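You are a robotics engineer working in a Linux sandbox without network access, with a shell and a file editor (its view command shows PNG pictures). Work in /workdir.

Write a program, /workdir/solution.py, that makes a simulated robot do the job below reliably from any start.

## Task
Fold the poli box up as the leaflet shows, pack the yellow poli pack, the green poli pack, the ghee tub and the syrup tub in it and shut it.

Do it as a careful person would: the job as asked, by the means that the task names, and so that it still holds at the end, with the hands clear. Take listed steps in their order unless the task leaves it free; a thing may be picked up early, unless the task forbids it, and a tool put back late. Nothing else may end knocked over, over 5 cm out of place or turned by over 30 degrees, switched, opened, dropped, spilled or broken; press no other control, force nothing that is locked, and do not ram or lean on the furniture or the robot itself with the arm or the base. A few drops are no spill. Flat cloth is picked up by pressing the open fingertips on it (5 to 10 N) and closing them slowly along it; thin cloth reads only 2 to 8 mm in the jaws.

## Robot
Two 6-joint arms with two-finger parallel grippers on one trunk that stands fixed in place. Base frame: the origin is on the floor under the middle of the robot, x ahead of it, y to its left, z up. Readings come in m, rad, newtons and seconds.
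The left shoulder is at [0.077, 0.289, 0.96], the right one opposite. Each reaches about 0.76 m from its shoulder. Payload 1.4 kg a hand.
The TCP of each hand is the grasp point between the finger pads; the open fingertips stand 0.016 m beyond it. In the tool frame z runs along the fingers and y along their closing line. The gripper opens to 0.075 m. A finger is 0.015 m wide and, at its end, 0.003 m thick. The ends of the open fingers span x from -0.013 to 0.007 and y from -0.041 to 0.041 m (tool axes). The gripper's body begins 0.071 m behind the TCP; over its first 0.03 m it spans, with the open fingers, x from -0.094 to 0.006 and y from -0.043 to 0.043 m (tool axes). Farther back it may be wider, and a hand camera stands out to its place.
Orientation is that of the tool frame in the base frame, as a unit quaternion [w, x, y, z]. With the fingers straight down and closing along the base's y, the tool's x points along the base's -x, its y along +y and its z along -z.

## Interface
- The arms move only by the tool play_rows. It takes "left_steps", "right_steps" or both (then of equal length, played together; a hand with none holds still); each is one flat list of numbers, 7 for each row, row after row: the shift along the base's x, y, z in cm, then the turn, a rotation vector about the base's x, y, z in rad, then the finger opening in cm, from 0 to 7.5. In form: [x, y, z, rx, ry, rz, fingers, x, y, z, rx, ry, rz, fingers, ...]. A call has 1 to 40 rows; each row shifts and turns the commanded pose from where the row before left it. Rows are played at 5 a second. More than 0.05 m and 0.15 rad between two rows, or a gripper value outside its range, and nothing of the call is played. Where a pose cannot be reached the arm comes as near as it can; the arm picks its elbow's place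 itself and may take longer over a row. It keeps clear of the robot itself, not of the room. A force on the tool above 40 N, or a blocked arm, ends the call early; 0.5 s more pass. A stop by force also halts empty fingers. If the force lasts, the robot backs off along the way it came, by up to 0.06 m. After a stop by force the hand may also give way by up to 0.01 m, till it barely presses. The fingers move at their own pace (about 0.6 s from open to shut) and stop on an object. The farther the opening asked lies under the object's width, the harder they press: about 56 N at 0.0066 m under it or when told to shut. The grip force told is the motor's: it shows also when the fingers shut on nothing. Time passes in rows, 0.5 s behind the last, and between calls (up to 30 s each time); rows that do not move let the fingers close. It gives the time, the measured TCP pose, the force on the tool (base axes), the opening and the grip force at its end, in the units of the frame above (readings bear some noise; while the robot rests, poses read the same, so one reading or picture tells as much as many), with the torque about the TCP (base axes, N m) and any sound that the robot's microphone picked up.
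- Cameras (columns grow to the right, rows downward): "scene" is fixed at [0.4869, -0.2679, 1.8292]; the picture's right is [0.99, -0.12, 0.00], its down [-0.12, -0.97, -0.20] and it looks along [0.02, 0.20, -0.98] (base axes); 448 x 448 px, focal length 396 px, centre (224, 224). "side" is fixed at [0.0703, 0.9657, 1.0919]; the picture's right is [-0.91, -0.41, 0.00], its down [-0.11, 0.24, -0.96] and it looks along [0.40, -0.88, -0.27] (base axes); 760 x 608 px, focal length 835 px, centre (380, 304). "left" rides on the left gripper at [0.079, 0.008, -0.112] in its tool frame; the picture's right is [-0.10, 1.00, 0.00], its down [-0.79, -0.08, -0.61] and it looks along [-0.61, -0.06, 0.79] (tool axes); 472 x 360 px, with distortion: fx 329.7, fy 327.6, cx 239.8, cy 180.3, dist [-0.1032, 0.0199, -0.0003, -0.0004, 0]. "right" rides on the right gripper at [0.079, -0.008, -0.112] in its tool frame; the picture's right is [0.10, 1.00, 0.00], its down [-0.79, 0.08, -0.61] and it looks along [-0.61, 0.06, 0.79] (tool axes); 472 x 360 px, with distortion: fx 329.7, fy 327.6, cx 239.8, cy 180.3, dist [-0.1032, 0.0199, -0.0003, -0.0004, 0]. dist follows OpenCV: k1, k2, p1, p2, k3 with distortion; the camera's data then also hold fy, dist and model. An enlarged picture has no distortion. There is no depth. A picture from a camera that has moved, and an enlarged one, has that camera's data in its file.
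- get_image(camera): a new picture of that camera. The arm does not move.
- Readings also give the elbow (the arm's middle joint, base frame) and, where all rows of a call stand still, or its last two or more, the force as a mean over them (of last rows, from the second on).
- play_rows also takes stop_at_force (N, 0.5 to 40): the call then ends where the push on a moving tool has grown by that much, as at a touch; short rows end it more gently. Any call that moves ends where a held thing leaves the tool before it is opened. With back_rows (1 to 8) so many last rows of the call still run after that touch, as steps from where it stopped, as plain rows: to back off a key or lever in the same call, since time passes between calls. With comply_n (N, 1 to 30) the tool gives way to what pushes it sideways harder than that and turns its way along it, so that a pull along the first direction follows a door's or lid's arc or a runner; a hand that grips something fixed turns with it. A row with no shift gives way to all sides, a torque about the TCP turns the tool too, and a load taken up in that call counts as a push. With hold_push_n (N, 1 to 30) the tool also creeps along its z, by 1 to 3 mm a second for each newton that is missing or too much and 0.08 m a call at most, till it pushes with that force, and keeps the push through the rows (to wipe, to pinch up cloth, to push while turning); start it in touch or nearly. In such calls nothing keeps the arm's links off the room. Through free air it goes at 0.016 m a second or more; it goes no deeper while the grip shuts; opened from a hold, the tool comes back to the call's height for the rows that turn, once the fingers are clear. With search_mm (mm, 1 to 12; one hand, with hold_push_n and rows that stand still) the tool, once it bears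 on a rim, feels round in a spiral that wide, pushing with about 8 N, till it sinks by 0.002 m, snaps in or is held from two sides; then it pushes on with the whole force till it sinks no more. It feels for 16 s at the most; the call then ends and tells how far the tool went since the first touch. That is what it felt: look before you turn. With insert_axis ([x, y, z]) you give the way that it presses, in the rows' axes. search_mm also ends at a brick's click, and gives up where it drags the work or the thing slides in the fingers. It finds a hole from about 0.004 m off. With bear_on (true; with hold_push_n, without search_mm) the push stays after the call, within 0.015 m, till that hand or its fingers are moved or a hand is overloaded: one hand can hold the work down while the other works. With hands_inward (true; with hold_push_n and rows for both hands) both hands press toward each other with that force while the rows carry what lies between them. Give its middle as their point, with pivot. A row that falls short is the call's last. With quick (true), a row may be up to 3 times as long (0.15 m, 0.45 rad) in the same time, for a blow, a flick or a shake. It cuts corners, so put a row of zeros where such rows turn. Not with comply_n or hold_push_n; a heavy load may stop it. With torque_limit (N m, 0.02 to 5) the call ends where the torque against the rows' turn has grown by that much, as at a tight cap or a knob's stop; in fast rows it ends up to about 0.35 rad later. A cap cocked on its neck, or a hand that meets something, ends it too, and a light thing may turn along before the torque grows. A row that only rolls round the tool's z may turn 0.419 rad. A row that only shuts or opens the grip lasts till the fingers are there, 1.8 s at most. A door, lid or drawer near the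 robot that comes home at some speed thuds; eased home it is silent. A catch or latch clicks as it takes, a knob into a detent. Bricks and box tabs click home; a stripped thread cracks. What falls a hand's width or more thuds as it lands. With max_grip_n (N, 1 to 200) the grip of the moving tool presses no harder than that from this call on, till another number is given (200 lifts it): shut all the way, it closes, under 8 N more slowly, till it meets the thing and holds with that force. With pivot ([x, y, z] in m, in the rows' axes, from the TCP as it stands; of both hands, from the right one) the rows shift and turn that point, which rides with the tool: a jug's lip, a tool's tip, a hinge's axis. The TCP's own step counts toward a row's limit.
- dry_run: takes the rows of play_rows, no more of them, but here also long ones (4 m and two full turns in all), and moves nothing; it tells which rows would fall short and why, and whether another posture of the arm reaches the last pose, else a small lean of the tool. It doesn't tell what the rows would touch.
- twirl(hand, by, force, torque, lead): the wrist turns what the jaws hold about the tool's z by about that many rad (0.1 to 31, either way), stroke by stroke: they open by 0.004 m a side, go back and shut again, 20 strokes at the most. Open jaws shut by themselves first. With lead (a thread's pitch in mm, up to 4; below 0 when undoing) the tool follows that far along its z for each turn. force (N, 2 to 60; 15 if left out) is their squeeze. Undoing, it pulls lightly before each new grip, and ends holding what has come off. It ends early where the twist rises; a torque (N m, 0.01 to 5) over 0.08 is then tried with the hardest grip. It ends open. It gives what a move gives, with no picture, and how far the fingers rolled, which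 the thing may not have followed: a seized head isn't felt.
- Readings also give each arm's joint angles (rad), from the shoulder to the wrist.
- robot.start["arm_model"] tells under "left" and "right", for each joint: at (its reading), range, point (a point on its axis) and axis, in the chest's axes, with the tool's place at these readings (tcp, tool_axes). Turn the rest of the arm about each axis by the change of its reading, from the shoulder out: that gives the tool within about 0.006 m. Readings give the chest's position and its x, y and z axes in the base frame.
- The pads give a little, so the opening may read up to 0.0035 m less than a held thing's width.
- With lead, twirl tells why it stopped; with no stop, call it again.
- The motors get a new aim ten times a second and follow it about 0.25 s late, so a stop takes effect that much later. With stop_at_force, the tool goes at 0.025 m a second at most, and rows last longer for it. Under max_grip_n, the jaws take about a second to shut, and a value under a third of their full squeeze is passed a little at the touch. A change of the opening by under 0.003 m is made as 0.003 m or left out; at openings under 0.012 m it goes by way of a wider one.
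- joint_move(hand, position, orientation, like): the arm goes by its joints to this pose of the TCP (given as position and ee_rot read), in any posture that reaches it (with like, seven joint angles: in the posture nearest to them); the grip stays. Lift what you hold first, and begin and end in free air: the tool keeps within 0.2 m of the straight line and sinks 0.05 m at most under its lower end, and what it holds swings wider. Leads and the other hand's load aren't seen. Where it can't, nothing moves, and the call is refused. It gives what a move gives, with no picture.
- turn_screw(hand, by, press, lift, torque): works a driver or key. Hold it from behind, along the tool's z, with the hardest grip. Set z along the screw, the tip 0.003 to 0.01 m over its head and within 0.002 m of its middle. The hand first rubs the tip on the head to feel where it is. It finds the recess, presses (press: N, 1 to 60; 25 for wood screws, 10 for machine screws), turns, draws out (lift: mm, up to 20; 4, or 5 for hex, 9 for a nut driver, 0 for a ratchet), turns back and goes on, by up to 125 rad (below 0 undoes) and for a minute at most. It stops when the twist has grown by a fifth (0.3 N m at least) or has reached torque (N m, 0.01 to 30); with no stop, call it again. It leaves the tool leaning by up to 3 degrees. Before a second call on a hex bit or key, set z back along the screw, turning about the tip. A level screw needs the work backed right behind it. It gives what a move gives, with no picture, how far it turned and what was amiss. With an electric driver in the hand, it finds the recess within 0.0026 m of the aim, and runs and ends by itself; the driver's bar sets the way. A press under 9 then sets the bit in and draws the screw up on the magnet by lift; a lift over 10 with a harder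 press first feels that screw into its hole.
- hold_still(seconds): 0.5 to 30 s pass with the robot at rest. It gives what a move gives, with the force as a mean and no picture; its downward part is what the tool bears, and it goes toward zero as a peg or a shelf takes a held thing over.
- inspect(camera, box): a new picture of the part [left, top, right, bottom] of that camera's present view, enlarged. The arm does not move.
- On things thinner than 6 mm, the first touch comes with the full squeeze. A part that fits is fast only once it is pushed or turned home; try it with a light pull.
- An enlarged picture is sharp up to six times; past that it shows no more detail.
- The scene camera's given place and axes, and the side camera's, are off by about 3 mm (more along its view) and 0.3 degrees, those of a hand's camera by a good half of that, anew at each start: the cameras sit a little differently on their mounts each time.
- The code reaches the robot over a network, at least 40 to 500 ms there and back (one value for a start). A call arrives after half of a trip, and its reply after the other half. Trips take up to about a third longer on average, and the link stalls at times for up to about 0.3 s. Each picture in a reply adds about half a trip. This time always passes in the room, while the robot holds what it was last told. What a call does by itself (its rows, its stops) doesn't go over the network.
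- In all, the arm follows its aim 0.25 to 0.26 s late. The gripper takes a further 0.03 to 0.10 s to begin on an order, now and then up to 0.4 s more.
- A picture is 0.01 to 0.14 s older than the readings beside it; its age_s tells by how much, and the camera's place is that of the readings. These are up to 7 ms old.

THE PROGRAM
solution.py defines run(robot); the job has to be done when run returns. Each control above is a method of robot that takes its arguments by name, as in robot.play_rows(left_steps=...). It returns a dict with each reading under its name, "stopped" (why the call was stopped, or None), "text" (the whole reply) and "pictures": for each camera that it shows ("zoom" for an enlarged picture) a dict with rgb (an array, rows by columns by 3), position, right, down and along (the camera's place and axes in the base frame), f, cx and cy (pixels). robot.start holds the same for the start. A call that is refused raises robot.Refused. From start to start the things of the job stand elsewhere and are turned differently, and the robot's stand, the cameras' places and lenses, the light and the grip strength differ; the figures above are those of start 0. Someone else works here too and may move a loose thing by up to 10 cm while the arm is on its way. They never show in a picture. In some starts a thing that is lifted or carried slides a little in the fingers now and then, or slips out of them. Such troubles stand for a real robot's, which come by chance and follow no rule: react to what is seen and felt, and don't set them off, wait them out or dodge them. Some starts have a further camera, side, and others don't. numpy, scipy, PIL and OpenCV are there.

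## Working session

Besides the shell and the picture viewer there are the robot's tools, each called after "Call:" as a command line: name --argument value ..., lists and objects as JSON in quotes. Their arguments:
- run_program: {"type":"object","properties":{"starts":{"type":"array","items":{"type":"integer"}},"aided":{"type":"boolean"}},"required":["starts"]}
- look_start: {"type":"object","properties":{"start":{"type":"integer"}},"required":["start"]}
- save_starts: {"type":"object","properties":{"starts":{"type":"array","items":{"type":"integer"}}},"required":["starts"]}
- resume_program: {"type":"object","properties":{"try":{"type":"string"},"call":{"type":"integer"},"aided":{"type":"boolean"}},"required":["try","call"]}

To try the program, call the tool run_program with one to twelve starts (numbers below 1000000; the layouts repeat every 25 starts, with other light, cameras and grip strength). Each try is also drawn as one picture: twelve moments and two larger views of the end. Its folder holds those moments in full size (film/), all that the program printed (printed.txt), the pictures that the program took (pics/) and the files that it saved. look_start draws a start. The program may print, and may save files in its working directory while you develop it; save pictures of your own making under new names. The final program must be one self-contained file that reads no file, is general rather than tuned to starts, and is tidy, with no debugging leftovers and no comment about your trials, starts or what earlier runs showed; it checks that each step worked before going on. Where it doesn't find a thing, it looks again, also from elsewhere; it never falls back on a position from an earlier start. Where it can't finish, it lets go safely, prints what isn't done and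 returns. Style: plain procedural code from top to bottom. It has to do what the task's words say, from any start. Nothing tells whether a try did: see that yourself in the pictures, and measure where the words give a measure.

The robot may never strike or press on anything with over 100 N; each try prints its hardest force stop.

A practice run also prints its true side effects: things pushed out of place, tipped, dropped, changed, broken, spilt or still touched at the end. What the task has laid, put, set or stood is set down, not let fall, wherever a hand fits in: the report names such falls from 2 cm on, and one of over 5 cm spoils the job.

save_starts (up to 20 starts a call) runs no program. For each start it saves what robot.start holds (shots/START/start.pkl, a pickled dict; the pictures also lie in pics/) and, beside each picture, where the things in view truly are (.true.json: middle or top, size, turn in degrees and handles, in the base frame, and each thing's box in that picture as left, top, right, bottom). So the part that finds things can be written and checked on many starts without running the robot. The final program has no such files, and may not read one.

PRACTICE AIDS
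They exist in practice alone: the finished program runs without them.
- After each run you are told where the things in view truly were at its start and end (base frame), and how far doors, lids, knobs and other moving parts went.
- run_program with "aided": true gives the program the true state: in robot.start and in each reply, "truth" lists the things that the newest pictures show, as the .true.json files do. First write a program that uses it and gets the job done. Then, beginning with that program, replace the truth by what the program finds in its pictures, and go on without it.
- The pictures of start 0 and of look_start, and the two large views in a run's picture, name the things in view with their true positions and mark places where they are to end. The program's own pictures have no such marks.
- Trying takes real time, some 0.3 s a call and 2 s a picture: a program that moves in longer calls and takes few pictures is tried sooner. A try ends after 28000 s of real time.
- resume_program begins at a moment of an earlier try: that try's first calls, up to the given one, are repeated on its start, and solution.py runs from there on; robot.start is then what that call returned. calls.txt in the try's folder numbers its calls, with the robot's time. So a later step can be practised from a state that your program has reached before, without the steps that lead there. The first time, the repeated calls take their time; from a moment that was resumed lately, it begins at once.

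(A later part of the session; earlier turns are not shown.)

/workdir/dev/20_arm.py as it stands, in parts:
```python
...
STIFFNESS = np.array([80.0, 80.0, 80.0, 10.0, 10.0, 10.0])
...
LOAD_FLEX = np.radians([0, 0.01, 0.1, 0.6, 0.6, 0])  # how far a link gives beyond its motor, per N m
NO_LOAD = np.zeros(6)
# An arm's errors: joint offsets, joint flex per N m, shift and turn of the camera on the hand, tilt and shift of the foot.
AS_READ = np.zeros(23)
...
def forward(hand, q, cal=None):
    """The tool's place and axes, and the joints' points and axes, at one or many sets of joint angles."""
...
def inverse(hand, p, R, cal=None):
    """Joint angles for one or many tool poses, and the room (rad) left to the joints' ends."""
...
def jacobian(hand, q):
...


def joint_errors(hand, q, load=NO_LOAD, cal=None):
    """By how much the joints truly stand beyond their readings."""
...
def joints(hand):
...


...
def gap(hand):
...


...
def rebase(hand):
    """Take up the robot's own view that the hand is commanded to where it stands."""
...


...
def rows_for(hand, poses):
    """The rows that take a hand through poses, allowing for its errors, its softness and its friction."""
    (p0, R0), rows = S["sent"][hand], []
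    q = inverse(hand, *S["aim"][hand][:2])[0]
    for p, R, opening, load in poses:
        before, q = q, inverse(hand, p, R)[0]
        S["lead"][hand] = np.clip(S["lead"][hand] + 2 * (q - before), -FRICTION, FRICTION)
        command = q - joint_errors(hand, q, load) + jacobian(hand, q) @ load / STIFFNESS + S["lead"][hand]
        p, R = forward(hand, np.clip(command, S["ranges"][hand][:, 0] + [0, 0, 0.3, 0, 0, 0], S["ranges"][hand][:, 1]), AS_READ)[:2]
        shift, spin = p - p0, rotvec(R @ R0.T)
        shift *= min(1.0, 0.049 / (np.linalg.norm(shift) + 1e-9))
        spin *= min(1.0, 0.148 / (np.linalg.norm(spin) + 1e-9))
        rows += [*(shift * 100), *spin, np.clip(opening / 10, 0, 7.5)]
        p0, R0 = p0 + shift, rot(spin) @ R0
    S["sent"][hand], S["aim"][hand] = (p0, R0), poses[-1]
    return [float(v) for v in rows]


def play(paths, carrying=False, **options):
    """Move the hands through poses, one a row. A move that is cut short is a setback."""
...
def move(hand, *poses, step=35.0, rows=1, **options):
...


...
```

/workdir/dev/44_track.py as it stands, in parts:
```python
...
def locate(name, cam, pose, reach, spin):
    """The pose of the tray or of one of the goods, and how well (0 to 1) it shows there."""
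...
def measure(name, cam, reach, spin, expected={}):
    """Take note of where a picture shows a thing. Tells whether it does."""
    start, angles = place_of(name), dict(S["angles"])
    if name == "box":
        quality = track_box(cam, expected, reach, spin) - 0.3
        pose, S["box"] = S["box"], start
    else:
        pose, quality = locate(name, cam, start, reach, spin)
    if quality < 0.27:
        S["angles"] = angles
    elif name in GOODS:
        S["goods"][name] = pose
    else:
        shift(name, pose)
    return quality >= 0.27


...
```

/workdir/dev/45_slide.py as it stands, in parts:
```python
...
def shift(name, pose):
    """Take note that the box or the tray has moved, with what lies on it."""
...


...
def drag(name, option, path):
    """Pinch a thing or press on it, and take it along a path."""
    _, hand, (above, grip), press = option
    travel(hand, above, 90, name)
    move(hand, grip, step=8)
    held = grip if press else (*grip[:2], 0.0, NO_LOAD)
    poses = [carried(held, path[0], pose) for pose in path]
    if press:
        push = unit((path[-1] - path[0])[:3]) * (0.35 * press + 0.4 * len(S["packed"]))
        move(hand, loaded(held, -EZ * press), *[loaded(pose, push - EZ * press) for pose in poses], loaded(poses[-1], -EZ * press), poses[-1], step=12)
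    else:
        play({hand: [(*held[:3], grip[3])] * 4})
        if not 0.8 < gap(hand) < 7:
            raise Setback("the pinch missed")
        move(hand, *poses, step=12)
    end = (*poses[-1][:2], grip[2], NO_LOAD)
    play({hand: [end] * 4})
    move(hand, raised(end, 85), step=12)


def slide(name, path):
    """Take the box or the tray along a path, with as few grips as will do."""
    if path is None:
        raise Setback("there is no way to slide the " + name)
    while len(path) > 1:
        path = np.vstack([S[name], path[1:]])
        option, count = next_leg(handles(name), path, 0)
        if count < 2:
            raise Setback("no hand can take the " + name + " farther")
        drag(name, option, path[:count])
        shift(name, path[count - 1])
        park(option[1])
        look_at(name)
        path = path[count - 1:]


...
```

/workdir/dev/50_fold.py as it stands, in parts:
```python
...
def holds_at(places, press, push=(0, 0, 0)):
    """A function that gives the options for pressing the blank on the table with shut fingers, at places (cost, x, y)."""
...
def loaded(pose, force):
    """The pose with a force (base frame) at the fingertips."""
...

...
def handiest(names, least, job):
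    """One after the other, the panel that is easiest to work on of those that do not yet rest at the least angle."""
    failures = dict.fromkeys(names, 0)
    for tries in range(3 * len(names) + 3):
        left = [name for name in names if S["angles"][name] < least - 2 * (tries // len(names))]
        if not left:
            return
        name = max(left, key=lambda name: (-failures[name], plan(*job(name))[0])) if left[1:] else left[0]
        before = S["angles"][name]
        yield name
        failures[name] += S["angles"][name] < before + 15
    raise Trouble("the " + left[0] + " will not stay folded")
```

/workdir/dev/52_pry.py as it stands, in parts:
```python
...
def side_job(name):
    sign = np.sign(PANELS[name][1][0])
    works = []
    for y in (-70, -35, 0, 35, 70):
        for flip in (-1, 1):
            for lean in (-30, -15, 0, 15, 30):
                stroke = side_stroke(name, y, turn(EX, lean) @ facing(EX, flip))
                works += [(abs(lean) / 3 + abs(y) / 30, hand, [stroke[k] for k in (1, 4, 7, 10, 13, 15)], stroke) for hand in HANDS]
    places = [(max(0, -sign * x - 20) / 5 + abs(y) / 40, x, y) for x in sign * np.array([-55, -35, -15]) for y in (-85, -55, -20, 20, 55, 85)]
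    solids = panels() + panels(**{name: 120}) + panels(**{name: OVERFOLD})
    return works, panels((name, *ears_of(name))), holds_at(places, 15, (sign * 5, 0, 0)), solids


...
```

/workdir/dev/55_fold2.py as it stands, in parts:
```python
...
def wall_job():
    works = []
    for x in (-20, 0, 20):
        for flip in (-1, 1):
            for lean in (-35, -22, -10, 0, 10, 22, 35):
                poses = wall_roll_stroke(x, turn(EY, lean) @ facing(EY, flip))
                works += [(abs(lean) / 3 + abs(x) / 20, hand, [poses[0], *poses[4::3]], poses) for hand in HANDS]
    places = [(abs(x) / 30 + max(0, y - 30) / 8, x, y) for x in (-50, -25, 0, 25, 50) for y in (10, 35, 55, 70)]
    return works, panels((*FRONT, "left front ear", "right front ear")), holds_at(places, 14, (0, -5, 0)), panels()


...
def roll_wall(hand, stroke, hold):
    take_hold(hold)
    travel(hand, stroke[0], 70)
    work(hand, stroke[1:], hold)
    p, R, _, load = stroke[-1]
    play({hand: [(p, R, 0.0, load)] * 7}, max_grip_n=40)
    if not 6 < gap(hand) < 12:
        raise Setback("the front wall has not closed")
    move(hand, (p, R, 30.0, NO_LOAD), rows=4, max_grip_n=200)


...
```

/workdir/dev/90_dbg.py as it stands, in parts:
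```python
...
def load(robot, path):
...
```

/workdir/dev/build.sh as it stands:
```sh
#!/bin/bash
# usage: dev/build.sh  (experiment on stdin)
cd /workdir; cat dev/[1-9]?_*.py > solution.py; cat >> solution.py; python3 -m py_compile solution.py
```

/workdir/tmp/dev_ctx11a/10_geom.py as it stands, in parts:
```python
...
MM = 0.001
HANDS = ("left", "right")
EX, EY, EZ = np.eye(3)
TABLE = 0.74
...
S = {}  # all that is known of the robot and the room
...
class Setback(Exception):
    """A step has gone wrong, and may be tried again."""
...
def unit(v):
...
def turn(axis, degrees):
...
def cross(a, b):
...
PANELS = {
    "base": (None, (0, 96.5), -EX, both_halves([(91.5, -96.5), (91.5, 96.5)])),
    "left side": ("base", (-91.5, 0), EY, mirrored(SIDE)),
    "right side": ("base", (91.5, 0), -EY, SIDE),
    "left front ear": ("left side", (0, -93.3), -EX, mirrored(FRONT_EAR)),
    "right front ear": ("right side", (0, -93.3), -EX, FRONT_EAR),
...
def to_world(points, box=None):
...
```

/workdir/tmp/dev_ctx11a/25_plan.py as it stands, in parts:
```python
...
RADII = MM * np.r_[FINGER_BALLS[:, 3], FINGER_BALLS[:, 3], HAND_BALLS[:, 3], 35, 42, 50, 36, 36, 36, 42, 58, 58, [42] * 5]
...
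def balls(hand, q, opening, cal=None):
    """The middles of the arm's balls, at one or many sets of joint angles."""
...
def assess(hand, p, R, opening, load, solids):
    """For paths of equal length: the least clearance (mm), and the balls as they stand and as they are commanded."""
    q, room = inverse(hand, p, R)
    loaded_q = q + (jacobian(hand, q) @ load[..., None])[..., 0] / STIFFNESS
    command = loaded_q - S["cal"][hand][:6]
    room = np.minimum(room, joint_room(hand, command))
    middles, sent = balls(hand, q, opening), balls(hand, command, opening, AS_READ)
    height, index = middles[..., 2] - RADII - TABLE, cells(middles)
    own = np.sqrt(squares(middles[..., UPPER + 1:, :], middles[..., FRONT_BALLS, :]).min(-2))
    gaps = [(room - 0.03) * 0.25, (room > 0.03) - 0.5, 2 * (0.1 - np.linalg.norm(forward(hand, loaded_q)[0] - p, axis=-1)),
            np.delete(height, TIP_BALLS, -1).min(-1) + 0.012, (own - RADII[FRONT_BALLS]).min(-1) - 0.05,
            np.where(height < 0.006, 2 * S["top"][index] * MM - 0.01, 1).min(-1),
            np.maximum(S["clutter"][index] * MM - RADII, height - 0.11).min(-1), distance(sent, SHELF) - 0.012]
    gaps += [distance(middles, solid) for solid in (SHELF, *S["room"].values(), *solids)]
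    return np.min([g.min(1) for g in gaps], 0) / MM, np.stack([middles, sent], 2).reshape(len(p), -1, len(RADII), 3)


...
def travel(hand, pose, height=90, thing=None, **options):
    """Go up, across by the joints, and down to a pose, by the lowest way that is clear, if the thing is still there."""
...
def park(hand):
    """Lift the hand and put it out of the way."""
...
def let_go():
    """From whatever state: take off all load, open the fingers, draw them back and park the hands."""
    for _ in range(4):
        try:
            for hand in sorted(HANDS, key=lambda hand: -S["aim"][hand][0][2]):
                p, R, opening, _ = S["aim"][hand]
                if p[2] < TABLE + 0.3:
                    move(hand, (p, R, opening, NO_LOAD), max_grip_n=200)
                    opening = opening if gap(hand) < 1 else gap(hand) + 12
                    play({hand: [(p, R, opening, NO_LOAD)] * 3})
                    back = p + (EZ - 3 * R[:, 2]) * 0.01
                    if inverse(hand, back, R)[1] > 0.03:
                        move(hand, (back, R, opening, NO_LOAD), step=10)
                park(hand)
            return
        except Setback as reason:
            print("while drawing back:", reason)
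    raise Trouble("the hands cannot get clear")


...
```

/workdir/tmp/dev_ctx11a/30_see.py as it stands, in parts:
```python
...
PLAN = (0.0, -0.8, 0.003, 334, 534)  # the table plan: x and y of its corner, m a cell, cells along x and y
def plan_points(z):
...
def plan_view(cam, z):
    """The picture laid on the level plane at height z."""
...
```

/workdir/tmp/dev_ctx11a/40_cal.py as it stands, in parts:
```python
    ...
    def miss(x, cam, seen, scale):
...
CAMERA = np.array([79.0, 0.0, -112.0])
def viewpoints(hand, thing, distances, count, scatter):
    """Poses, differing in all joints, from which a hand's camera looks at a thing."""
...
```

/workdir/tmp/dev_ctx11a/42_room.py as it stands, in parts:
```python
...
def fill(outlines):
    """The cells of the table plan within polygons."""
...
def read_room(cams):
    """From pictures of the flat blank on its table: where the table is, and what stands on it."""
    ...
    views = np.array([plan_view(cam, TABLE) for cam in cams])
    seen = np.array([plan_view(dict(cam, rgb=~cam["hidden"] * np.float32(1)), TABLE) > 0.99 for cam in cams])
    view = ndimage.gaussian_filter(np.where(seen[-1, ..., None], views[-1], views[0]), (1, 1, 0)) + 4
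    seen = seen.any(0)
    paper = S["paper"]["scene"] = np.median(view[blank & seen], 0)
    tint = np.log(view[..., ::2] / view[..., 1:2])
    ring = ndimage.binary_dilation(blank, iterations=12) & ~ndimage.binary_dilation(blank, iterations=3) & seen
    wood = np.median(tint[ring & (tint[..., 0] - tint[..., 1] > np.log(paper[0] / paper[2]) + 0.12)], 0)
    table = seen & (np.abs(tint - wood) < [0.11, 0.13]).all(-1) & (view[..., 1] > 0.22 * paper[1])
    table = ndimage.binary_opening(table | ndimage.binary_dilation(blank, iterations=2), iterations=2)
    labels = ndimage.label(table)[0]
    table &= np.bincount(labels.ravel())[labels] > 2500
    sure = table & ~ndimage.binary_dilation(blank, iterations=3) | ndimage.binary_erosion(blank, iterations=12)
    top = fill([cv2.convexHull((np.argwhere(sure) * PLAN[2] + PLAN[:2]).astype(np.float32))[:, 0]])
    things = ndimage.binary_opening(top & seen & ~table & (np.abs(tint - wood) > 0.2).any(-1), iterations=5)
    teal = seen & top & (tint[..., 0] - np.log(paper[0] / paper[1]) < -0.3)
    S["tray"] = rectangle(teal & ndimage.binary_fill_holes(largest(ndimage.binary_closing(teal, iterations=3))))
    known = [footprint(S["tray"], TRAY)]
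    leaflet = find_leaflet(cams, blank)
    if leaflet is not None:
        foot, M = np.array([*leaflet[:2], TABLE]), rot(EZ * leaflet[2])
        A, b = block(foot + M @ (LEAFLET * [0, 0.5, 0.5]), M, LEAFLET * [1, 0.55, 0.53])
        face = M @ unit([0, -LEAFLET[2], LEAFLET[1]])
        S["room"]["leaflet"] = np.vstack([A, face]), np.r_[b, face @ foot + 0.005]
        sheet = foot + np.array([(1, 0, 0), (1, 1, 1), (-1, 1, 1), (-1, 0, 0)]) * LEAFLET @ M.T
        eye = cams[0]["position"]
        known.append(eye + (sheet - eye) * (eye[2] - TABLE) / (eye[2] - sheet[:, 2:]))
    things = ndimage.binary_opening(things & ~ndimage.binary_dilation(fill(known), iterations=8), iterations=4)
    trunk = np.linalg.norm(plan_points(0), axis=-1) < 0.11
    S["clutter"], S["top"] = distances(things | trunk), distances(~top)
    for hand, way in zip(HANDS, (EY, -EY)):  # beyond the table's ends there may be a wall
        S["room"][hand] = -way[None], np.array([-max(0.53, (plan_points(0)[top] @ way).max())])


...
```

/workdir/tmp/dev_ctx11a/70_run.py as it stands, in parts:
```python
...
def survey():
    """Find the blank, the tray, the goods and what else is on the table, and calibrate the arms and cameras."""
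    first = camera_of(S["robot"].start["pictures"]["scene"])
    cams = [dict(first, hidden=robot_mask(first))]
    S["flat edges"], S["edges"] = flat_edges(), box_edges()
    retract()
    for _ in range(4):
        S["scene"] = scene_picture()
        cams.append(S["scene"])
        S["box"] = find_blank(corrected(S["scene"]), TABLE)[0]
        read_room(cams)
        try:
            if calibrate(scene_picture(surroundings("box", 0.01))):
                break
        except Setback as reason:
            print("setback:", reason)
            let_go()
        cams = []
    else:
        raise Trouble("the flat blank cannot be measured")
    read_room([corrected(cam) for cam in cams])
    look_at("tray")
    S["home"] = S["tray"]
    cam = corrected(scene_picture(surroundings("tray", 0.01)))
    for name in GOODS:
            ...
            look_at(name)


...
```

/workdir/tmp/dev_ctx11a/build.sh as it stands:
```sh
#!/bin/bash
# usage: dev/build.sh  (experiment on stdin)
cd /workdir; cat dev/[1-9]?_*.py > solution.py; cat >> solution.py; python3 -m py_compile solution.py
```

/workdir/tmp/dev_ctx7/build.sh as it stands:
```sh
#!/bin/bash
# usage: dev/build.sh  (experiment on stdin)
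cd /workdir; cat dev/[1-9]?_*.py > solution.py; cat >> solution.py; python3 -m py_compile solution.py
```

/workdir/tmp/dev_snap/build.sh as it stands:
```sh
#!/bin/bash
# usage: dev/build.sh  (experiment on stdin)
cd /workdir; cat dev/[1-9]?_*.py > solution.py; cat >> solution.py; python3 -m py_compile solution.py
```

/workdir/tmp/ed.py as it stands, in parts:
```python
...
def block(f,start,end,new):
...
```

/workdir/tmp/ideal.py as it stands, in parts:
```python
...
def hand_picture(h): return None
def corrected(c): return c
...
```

View /workdir/tmp/a.png

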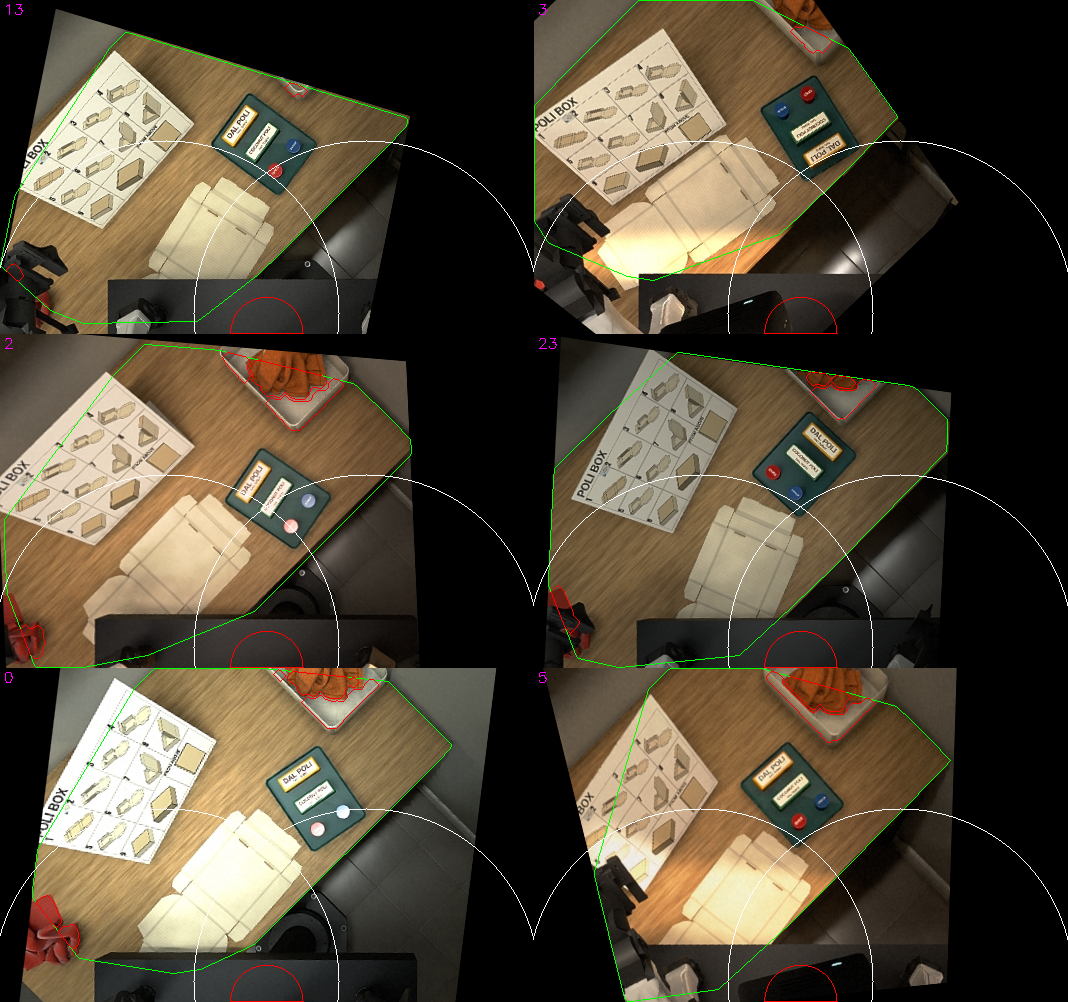

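```bash
cd /workdir; tmp/L runs/082_start2/log.txt | head -30; cat runs/082_start2/printed.txt | head; ls runs/082_start2 | head -30; sed -n 48,60p runs/082_start2/calls.txt | cut -c1-250; cat tmp/L
```

```text
== look round
cal True [1, 1, 1, 1, 2, 1, 1, 1, 2, 2, 3, 3, 3, 3, 2] [309, 237, 46] z 740.4
 see tray #38 q0.96 d[-1, -1, 0]
 see YPP #39 WIDE q1.00 d[47, 70, 90] err[-1, -1, 0]
 see GPP #39 WIDE q0.57 d[2, 4, 90] err[-2, -1, 0]
 see GT #39 WIDE q0.90 d[-82, -40, 0] err[-1, 0, 90]
 see ST #39 WIDE q0.65 d[-7, -92, 0] err[0, 0, 90]
@39 stage look round t=110 real=91
== fold up the sides
pry 
 ready [309, 237, 46] merit 70 l c0 [112, 0, 1] t3 r-43 None
 see box #47 q1.00 d[-1, -1, 0] err[-1, 0, 0] 
lift_side RS=88 RFE=-15 RBE=-15
 slide tray [496, -43, 56] -> [656, -283, 126]
 >> 54 move/drag ['the right forearm leant on something, up to 43 N', 'hardest press of base, trunk or arm so far: 43 N', 'stopped in row 3 (right hand): the arm was bloc
setback: stopped in row 3 (right hand): the arm was blocked (forearm on something outside); the commanded pose is now the measured one
 >> 55 move/let_go ['the right forearm leant on something, up to 9 N', 'hardest press of base, trunk or arm so far: 43 N']
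 >> 56 let_go/recover/attempt/_ ['the right forearm leant on something, up to 11 N', 'hardest press of base, trunk or arm so far: 43 N']
 >> 57 move/let_go ['the right forearm leant on something, up to 11 N', 'hardest press of base, trunk or arm so far: 43 N']
 >> 58 travel/park/let_go/recover ['the right forearm leant on something, up to 20 N', 'hardest press of base, trunk or arm so far: 43 N', 'stopped in row 5 (right hand):
while drawing back: stopped in row 5 (right hand): the arm was blocked; the commanded pose is now the measured one
 >> 59 move/let_go ['hardest press of base, trunk or arm so far: 43 N']
 >> 60 let_go/recover/attempt/_ ['hardest press of base, trunk or arm so far: 43 N']
 >> 61 move/let_go ['the right forearm leant on something, up to 6 N', 'hardest press of base, trunk or arm so far: 43 N']
 >> 62 travel/park/let_go/recover ['hardest press of base, trunk or arm so far: 43 N']
 >> 63 let_go/recover/attempt/_ ['hardest press of base, trunk or arm so far: 43 N']
 see tray #64 q0.06 NO d[0, 0, 0]
 see tray #65 WIDE q0.45 d[135, -142, -19]
 see tray #66 q0.44 d[-1, 1, 0]
 see box #67 q1.00 d[0, 0, 0] err[-1, 0, 0] RS=11 RFE=-1 RBE=1
calls.txt
film
film.png
log.txt
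m_108_B.pkz
m_116_B.pkz
m_129_B.pkz
m_144_B.pkz
m_159_B.pkz
m_169_B.pkz
m_184_B.pkz
m_194_B.pkz
m_209_B.pkz
m_220_B.pkz
m_230_B.pkz
m_244_B.pkz
m_251_B.pkz
m_261_B.pkz
m_272_B.pkz
m_282_B.pkz
m_293_B.pkz
m_303_B.pkz
m_318_B.pkz
m_328_B.pkz
m_343_B.pkz
m_357_B.pkz
m_358_YPP.pkz
m_359_YPP.pkz
m_360_YPP.pkz
m_370_B.pkz
48 154.2 s play_rows
49 154.5 s inspect
50 155.6 s play_rows
51 158.3 s play_rows
52 160.1 s play_rows
53 168.9 s play_rows
54 170.5 s play_rows
55 171.5 s play_rows
56 172.9 s play_rows
57 174.5 s play_rows
58 176.2 s play_rows
59 177.4 s play_rows
60 179.0 s play_rows
#!/bin/bash
# compact log
sed -E "s/'stops so far[^']*'(, )?//" "$1" | grep -v '\[\]$' | grep -v '^@.* done' | grep -v '^[01]\.[0-9][0-9] ' | sed -E 's/ \(the readings are from.*//; s/_\/g\///g; s/ cpu [0-4]$//; s/ +/ /g' | cut -c1-${W:-170}
```

```bash
cd /workdir; dev/build.sh <<'E'
def run(robot):
    sys.stdout = open('log.txt', 'w', buffering=1)
    load(robot, '/workdir/runs/082_start2/state_39.pkz'); S['reply'] = robot.start
    print(robot.start['text'])
    for h in HANDS: rebase(h)
    q = joints('right'); print(np.degrees(q)); p, R, pts, ax = forward('right', q); print(pts*1000, p*1000, R)
    print(np.c_[balls('right', q, 2.)*1000, RADII*1000][22:])
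    for c in ('scene', 'side', 'right', 'left'):
        try: robot.get_image(camera=c)
        except Exception as e: print(e)
    tgt = pts[3]
    for eye in ([0.3, 0.05, 1.0], [0.5, 0.12, 0.95]):
        eye = np.array(eye); best = None
        for a in range(0, 360, 15):
            look = unit(tgt - eye); x = unit(np.cross(look, EZ)); y = np.cross(look, x)
            C = np.array([x, y, look]).T @ turn(EZ, a); Rt = C @ turn(EY, 37.6)
            pose = (eye - Rt @ CAMERA * MM, Rt, 75., NO_LOAD); room = inverse('left', *pose[:2])[1]
            if best is None or room > best[0]: best = room, pose
        print(best[0])
        if best[0] > .03:
            S['reply'] = robot.joint_move(hand='left', position=best[1][0].tolist(), orientation=np.roll(Rotation.from_matrix(best[1][1]).as_quat(), 1).tolist())
            robot.get_image(camera='left')
E
```

```text
(no output)
```

Call:
resume_program --try "082_start2" --call 54 --aided true

```text
start 2: the program ran to its end; ended at 176 s after 8 calls; force stops 0; side effects: poli tray was pushed out of place; poli tray is still touched; picture: runs/084_start2/film.png
truly, at the start (base frame, m): poli box middle [0.31, 0.237, 0.741], turned 46.0 degrees; poli pack middle [0.545, 0.028, 0.757], turned -34.0 degrees; poli box inside top [0.309, 0.238, 0.743], turned 46.0 degrees; poli pack middle [0.5, -0.038, 0.757], turned -34.0 degrees; ghee tub middle [0.415, -0.083, 0.759], turned -34.0 degrees; syrup tub middle [0.49, -0.134, 0.759], turned -34.0 degrees; poli box front wall middle [0.398, 0.153, 0.741], turned to -0.0 degrees (shut 90.0, open 0.0); poli box right side middle [0.391, 0.321, 0.741], turned to 0.0 degrees (shut 90.0, open 0.0); poli box left side middle [0.23, 0.154, 0.741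], turned to 0.0 degrees (shut 90.0, open 0.0); poli box back wall middle [0.223, 0.321, 0.741], turned to -0.0 degrees (shut 90.0, open 0.0); poli box wall top middle [0.417, 0.134, 0.741], turned to -0.0 degrees (shut 90.0, open 0.0); poli box right front ear middle [0.479, 0.236, 0.741], turned to -0.0 degrees (shut 90.0, open 0.0); poli box left front ear middle [0.319, 0.069, 0.741], turned to -0.0 degrees (shut 90.0, open 0.0); poli box inner wall middle [0.437, 0.116, 0.741], turned to 0.0 degrees (shut 90.0, open 0.0); poli box right back ear middle [0.304, 0.404, 0.741], turned to 0.0 degrees (shut 90.0, open 0.0); poli box left back ear middle [0.144, 0.237, 0.741], turned to 0.0 degrees (shut 90.0, open 0.0)
truly, at the end (base frame, m): poli box middle [0.309, 0.236, 0.741], turned 46.0 degrees; poli pack middle [0.574, -0.16, 0.757], turned 38.0 degrees; poli box inside top [0.308, 0.237, 0.743], turned 46.0 degrees; poli pack middle [0.622, -0.223, 0.757], turned 37.0 degrees; ghee tub middle [0.638, -0.318, 0.76], turned 37.0 degrees; syrup tub middle [0.71, -0.264, 0.76], turned 37.0 degrees; order tray middle [0.625, -0.226, 0.746], turned 37.0 degrees; poli box inner wall middle [0.435, 0.114, 0.742], turned to -0.0 degrees (shut 90.0, open 0.0); poli box wall top middle [0.416, 0.133, 0.742], turned to -0.0 degrees (shut 90.0, open 0.0); poli box front wall middle [0.396, 0.152, 0.742], turned to 0.0 degrees (shut 90.0, open 0.0); poli box left front ear middle [0.317, 0.068, 0.742], turned to 0.0 degrees (shut 90.0, open 0.0); poli box right front ear middle [0.478, 0.234, 0.745], turned to 0.0 degrees (shut 90.0, open 0.0); washing basket middle [0.872, -0.069, 0.78], turned -135.0 degrees; poli box left side middle [0.229, 0.153, 0.741], turned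 to 0.0 degrees (shut 90.0, open 0.0); orange t-shirt middle [0.881, -0.064, 0.776], its own corners (two of the hem, then the upper outer ends) [[0.821, -0.012, 0.745], [0.878, -0.057, 0.745], [0.846, -0.169, 0.745], [0.896, 0.029, 0.745]], the middle of its top edge [0.924, -0.14, 0.749], 21% lying open; poli box right side middle [0.39, 0.319, 0.745], turned to 7.4 degrees (shut 90.0, open 0.0)
truly, parts that move: poli box front wall turns from 90 (shut) to 0 (open) degrees: -0 at the start, -0 to -0 on the way, 0 at the end; poli box right side turns from 90 (shut) to 0 (open) degrees: 0 at the start, 0 to 25.5 on the way, 7.4 at the end; poli box left side turns from 90 (shut) to 0 (open) degrees: 0 at the start, 0 to 0 on the way, 0 at the end; poli box back wall turns from 90 (shut) to 0 (open) degrees: -0 at the start, -0 to 0.1 on the way, 0 at the end; poli box wall top turns from 90 (shut) to 0 (open) degrees: -0 at the start, -0 to -0 on the way, -0 at the end; poli box right front ear turns from 90 (shut) to 0 (open) degrees: -0 at the start, -0 to -0 on the way, 0 at the end; poli box left front ear turns from 90 (shut) to 0 (open) degrees: -0 at the start, -0 to -0 on the way, 0 at the end; poli box inner wall turns from 90 (shut) to 0 (open) degrees: 0 at the start, 0 to 0 on the way, -0 at the end
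```

```bash
cd /workdir; cat runs/084_start2/log.txt | cut -c1-200 | grep -v '^left'; ls runs/084_start2/pics; python3 tmp/mont.py 3 $(ls runs/084_start2/pics/*.png | tail -6)
```

```text
t: 170.5
right_position: [0.6355, -0.3818, 0.7623]
right_ee_rot: [0.326, -0.278, 0.893, 0.138]
right_wrist_force: [-0.5, -0.1, 0.0]
right_moment: [-0.01, -0.09, -0.09]
right_finger_gap: 0.0023
right_finger_force: 58.3
right_joint angles: [-0.255, 1.176, 0.0, 0.955, 0.539, 1.0, -0.717]
right_elbow: [0.3149, -0.366, 1.0609]
right joints allow a turn about the tool's z of: [2.793, -1.222]
the right forearm leant on something, up to 43 N
chest position: [-0.0001, -0.0001, 0.96]
chest axes: [[1.0, 0.0, 0.0002], [0.0, 1.0, -0.0001], [-0.0002, 0.0001, 1.0]]
hardest press of base, trunk or arm so far: 43 N
stops so far: 1
stopped in row 3 (right hand): the arm was blocked (forearm on something outside); the commanded pose is now the measured one
[-14.6  67.4  54.7  30.9  57.3 -41.1]
[[  56.4 -297.1  961.5]
 [  75.7 -302.1  961.8]
 [ 310.1 -363.4 1066.7]
 [ 542.9 -424.   990.6]
 [ 576.4 -432.6  925.1]
 [ 576.4 -432.6  925.1]] [ 634.8 -379.8  772.2] [[-0.6 -0.6  0.5]
 [-0.4  0.8  0.4]
 [-0.7  0.1 -0.7]]
[[ 582.1 -385.5  840.    20. ]
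 [ 617.3 -434.   836.7   20. ]
 [ 626.7 -353.7  883.8   22. ]
 [ 664.2 -405.4  880.3   22. ]
 [ 606.9 -376.5  862.3   24. ]
 [ 635.  -415.3  859.7   24. ]
 [ 601.3 -412.   889.2   33. ]
 [ 630.4 -391.3  894.4   20. ]
 [ 521.5 -463.7  797.5   24. ]
 [ 543.4 -450.   828.6   12. ]
 [ 563.3 -437.4  856.4   12. ]
 [ 576.4 -432.6  925.1   35. ]
 [ 632.8 -447.4  955.9   42. ]
 [ 547.9 -425.3  980.8   50. ]
 [ 513.2 -416.3 1019.2   36. ]
 [ 478.3 -407.2 1030.6   36. ]
 [ 443.4 -398.1 1042.    36. ]
 [ 410.2 -389.5 1059.1   42. ]
 [ 366.  -378.  1082.    58. ]
 [ 315.4 -364.8 1083.8   58. ]
 [ 275.  -354.2 1051.    42. ]
 [ 216.4 -338.9 1024.7   42. ]
 [ 157.8 -323.6  998.5   42. ]
 [  99.2 -308.3  972.3   42. ]
 [  40.6 -293.   946.1   42. ]]
1.205621974013117
1.0358251422334748
076_scene.json
076_scene.png
077_side.json
077_side.png
078_right.json
078_right.png
079_left.json
079_left.png
081_left.json
081_left.png
083_left.json
083_left.png
```

View /workdir/tmp/a.png

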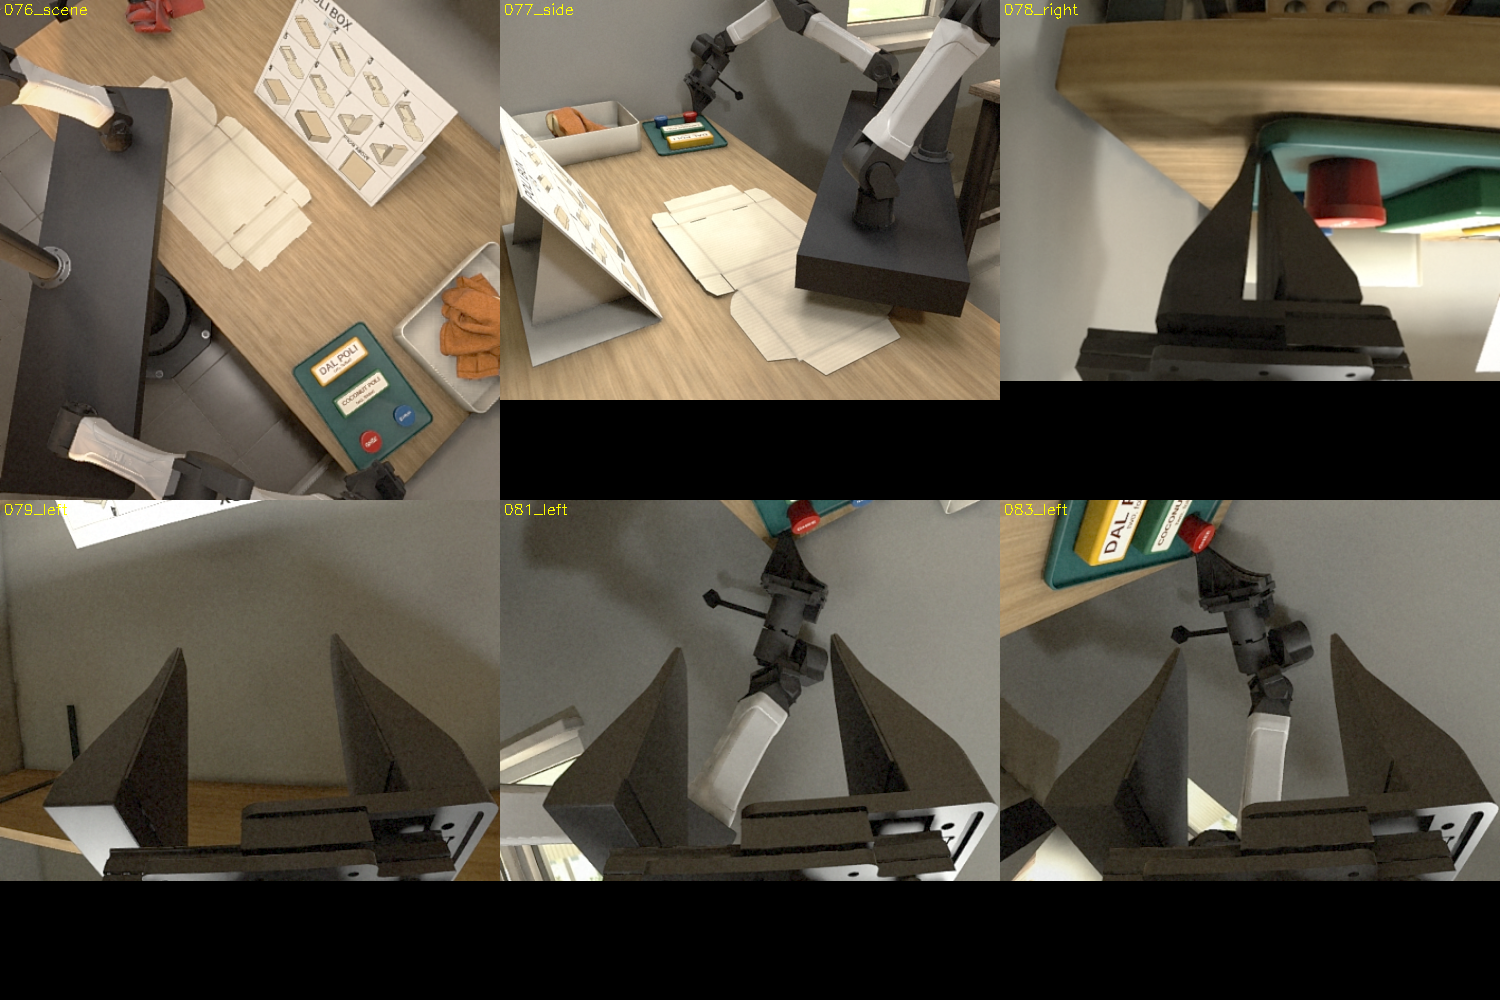

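```bash
cd /workdir; export OMP_NUM_THREADS=1
cp -r dev tmp/dev_ctx12
cat > tmp/e1.py <<'E'
exec(open('tmp/ed.py').read())
block('dev/42_room.py','def read_room(cams):','    tint = np.log(view','''def read_room(cams, close_ups=()):
    """Where the table is and what stands on it, from scene pictures of the flat blank; hand pictures fill in what those miss."""
    blank = fill([to_world(np.c_[panel[3], np.zeros(len(panel[3]))]) for panel in PANELS.values()])
    view, seen, overlooked = np.zeros((*PLAN[3:], 3)), fill([]), fill([])
    for cam in [*cams[::-1], *close_ups]:
        new = ~seen & (plan_view(dict(cam, rgb=~cam["hidden"] * np.float32(1)), TABLE) > 0.99)
        if "hand" in cam:
            new &= plan_points(0)[..., 0] > 0.3
            view[new] = plan_view(cam, TABLE)[new] * S["paper"]["scene"] / S["paper"][cam["hand"]]
        else:
            view[new], overlooked = plan_view(cam, TABLE)[new], overlooked | new
        seen |= new
    view = ndimage.gaussian_filter(view, (1, 1, 0)) + 4
    paper = S["paper"]["scene"] = np.median(view[blank & seen], 0)
''')
E
cat tmp/ed.py; grep -h 'see tray' runs/08[02]_start*/log.txt | awk '{print $4,$5}' | grep -o 'q[0-9.]*' | sort | uniq -c | tr '\n' ' '
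```

```text
def sub(f,a,b):
    f='dev/'+f if '/' not in f else f
    s=open(f).read(); assert a in s,(f,a); open(f,'w').write(s.replace(a,b))
def block(f,start,end,new):
    f='dev/'+f if '/' not in f else f
    s=open(f).read(); i=s.index(start); j=s.index(end,i+1) if end else len(s); open(f,'w').write(s[:i]+new+s[j:])
      1 q0.06       1 q0.10       1 q0.24       2 q0.43       4 q0.44       1 q0.45       1 q0.60       1 q0.66       2 q0.67       1 q0.68       2 q0.75       1 q0.78       7 q0.91       2 q0.92       1 q0.93       3 q0.94       1 q0.95       3 q0.96      13 q0.97       8 q0.98      17 q0.99      12 q1.00 
```

```bash
cd /workdir; export OMP_NUM_THREADS=1
cat >> tmp/e1.py <<'E'
sub('42_room.py','''    table = seen & (np.abs(tint - wood) < [0.11, 0.13]).all(-1) & (view[..., 1] > 0.22 * paper[1])
    table = ndimage.binary_opening(table | ndimage.binary_dilation(blank, iterations=2), iterations=2)
    labels = ndimage.label(table)[0]
    table &= np.bincount(labels.ravel())[labels] > 2500
''','''    sunlit = (view[..., 0] > 240) & (view[..., 2] < 0.8 * view[..., 0]) & (view[..., 1] > 0.7 * view[..., 0])
    table = seen & ((np.abs(tint - wood) < [0.11, 0.13]).all(-1) & (view[..., 1] > 0.22 * paper[1]) | sunlit)
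    table = ndimage.binary_opening(table | ndimage.binary_dilation(blank, iterations=2), iterations=2)
    labels = ndimage.label(table)[0]
    table &= np.bincount(labels.ravel(), overlooked.ravel())[labels] > 2500
''')
sub('42_room.py','''    top = fill([cv2.convexHull((np.argwhere(sure) * PLAN[2] + PLAN[:2]).astype(np.float32))[:, 0]])
''','''    outline = cv2.convexHull((np.argwhere(sure) * PLAN[2] + PLAN[:2]).astype(np.float32))[:, 0]
    top = fill([outline])
''')
sub('42_room.py','''    for hand, way in zip(HANDS, (EY, -EY)):  # beyond the table's ends there may be a wall
        S["room"][hand] = -way[None], np.array([-max(0.53, (plan_points(0)[top] @ way).max())])
''','''    corners = cv2.approxPolyDP(outline, 0.015, True)[:, 0]
    front = max(corners - np.roll(corners, -1, 0), key=lambda edge: np.linalg.norm(edge) * (edge[1] > 0.5 * np.linalg.norm(edge)))
    for hand, way in zip(HANDS, np.outer([1, -1], unit([*front, 0]))):  # beyond the table's ends there may be a wall
        S["room"][hand] = -way[None], np.array([-max(S["feet"][hand][0] @ way + 0.235, (outline @ way[:2]).max())])


def look_past_tray():
    """Pictures of the table beyond the tray, which the scene camera may not take in."""
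    hand, pictures = HANDS[int(S["tray"][1] < S["box"][1])], []
    beyond = S["tray"] - 0.2 * np.r_[S["room"][hand][0][0], 0]
    for pose in viewpoints(hand, beyond, (0.36, 0.5), 3, 0.3):
        travel(hand, pose, 130)
        pictures.append(corrected(hand_picture(hand)))
    park(hand)
    return pictures
''')
sub('70_run.py','''    read_room([corrected(cam) for cam in cams])
''','''    read_room([corrected(cam) for cam in cams], look_past_tray())
''')
# tray progress and acceptance
sub('44_track.py','''        pose, quality = locate(name, cam, start, reach, spin)
''','''        pose, quality = locate(name, cam, start, reach, spin)
        quality -= 0.25 * (name == "tray")
''')
sub('45_slide.py','''    if press:
        push = unit((path[-1] - path[0])[:3]) * (0.35 * press + 0.4 * len(S["packed"]))
        move(hand, loaded(held, -EZ * press), *[loaded(pose, push - EZ * press) for pose in poses], loaded(poses[-1], -EZ * press), poses[-1], step=12)
    else:
        play({hand: [(*held[:3], grip[3])] * 4})
        if not 0.8 < gap(hand) < 7:
            raise Setback("the pinch missed")
        move(hand, *poses, step=12)
''','''    if press:
        push = unit((path[-1] - path[0])[:3]) * (0.35 * press + 0.4 * len(S["packed"]))
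        way = [loaded(held, -EZ * press), *[loaded(pose, push - EZ * press) for pose in poses], loaded(poses[-1], -EZ * press), poses[-1]]
    else:
        play({hand: [(*held[:3], grip[3])] * 4})
        if not 0.8 < gap(hand) < 7:
            raise Setback("the pinch missed")
        way = poses
    try:
        move(hand, *way, step=12)
    finally:
        p, R = S["aim"][hand][:2]
        shift(name, path[np.argmin([np.linalg.norm(pose[0] - p) + 0.1 * np.linalg.norm(pose[1] - R) for pose in poses])])
''')
sub('45_slide.py','''        shift(name, path[count - 1])
''','')
# load cap
sub('20_arm.py','''        command = q - joint_errors(hand, q, load) + jacobian(hand, q) @ load / STIFFNESS + S["lead"][hand]
''','''        give = jacobian(hand, q) @ load / STIFFNESS
        share = min(1.0, MOST_GIVE / (np.linalg.norm(forward(hand, q + give)[0] - p) + 1e-9))
        command = q - joint_errors(hand, q, load * share) + give * share + S["lead"][hand]
''')
sub('20_arm.py','''NO_LOAD = np.zeros(6)
''','''MOST_GIVE = 0.1  # with its command much farther off than this, an arm counts as blocked
NO_LOAD = np.zeros(6)
''')
sub('25_plan.py','2 * (0.1 - np.linalg.norm','2 * (MOST_GIVE - np.linalg.norm')
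sub('55_fold2.py','holds_at(places, 14, (0, -5, 0))','holds_at(places, 14)')
sub('52_pry.py','max(0, -sign * x - 20) / 5 + abs(y) / 40','max(0, -sign * x - 20) ** 2 / 90 + abs(y) / 40')
sub('50_fold.py','range(3 * len(names) + 3)','range(4 * len(names) + 4)')
sub('50_fold.py','least - 2 * (tries // len(names))','least - min(6, 2 * (tries // len(names)))')
sub('55_fold2.py','''    play({hand: [(p, R, 0.0, load)] * 7}, max_grip_n=40)
    if not 6 < gap(hand) < 12:
        raise Setback("the front wall has not closed")
''','''    for force in (40, 200, 200):
        if gap(hand) > 11:
            play({hand: [(p, R, 0.0, load)] * 7}, max_grip_n=force)
    if not 6 < gap(hand) < 12:
        raise Setback("the front wall has not closed")
''')
sub('25_plan.py','''                    opening = opening if gap(hand) < 1 else gap(hand) + 12
                    play({hand: [(p, R, opening, NO_LOAD)] * 3})
''','''                    for _ in range(6 * (gap(hand) > 1)):
                        opening = min(75.0, gap(hand) + 12)
                        play({hand: [(p, R, opening, NO_LOAD)] * 3})
                        if S["reply"][hand + "_finger_force"] < 1:
                            break
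''')
E
python3 tmp/e1.py; grep -n "WT\|finger_force\|peek" runs/083_start0/log.txt | head -30
```

```text
1:roll_wall FW=90 WT=90 IW=90
4:  peek 8 #216 r gap 9.2 f 0 lag [ 0  1 -3] F [-2  3 -1] l gap 0.0 f 42 lag [-3  0 -3] F [  1  -4 -13] | IW=7 WT=9 FW=91 LFE=90 LBE=90 BW=0 RBE=88 LS=85 RS=90 RFE=90 B=([0, -2, 1], 0, 0)
6:  peek 14 #219 r gap 49.3 f 0 lag [-1  4 -6] F [-3  0 -3] l gap 0.0 f 42 lag [-2  0 -3] F [  3  -5 -13] | IW=12 WT=97 FW=91 LFE=93 LBE=90 BW=0 RFE=92 RBE=88 LS=90 RS=90 B=([0, -2, 1], 0, 0)
8:  peek 17 #222 r gap 35.0 f 2 lag [ -2  -9 -17] F [-5 -3 -4] l gap 0.0 f 42 lag [ 0  1 -2] F [  3  -2 -13] | FW=90 IW=59 WT=98 LFE=91 LBE=90 BW=0 RFE=90 RBE=88 LS=90 RS=90 B=([0, -2, 1], 0, 0)
10:  peek 20 #225 r gap 21.8 f 11 lag [-3  0 -1] F [ -2  -1 -10] l gap 0.0 f 42 lag [ 0  2 -3] F [  1   0 -13] | IW=80 FW=89 WT=85 LFE=90 LBE=90 BW=0 RFE=90 RBE=88 LS=89 RS=90 B=([0, -2, 1], 0, 0)
11:  peek sq #228 r gap 18.4 f 30 lag [-4 -2 -1] F [ -2  -1 -10] l gap 0.0 f 42 lag [ 0  2 -3] F [  1   0 -13] | IW=95 FW=90 WT=74 LFE=91 LBE=90 BW=0 RFE=90 RBE=88 LS=88 RS=90 B=([0, -2, 1], 0, 0)
12:  peek sq2 #231 r gap 8.5 f 56 lag [-3 -7 -1] F [ -4  -2 -10] l gap 0.0 f 42 lag [ 0  2 -3] F [  1   0 -13] | FW=90 IW=110 WT=70 LFE=90 LBE=90 BW=0 RFE=90 RBE=88 LS=88 RS=90 B=([0, -2, 1], 0, 0)
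13:  peek open #234 r gap 29.9 f 0 lag [-1 -1  1] F [-4 -1  0] l gap 0.0 f 42 lag [ 0  2 -2] F [  1   0 -13] | IW=103 FW=90 WT=76 LFE=90 LBE=90 BW=0 RFE=90 RBE=88 LS=88 RS=90 B=([0, -2, 1], 0, 0)
14:  peek open #237 r gap 69.7 f 0 lag [ 2 -1  0] F [-5 -2  0] l gap 0.0 f 42 lag [ 0  2 -2] F [  1   0 -13] | IW=102 FW=90 WT=76 LFE=90 LBE=90 RFE=90 BW=0 RBE=88 LS=89 RS=90 B=([0, -2, 1], 0, 0)
15:    see box #240 q0.91  d[-14, 11, -1] err[-1, 2, 0] LS=88 FW=90 WT=90 IW=90
```

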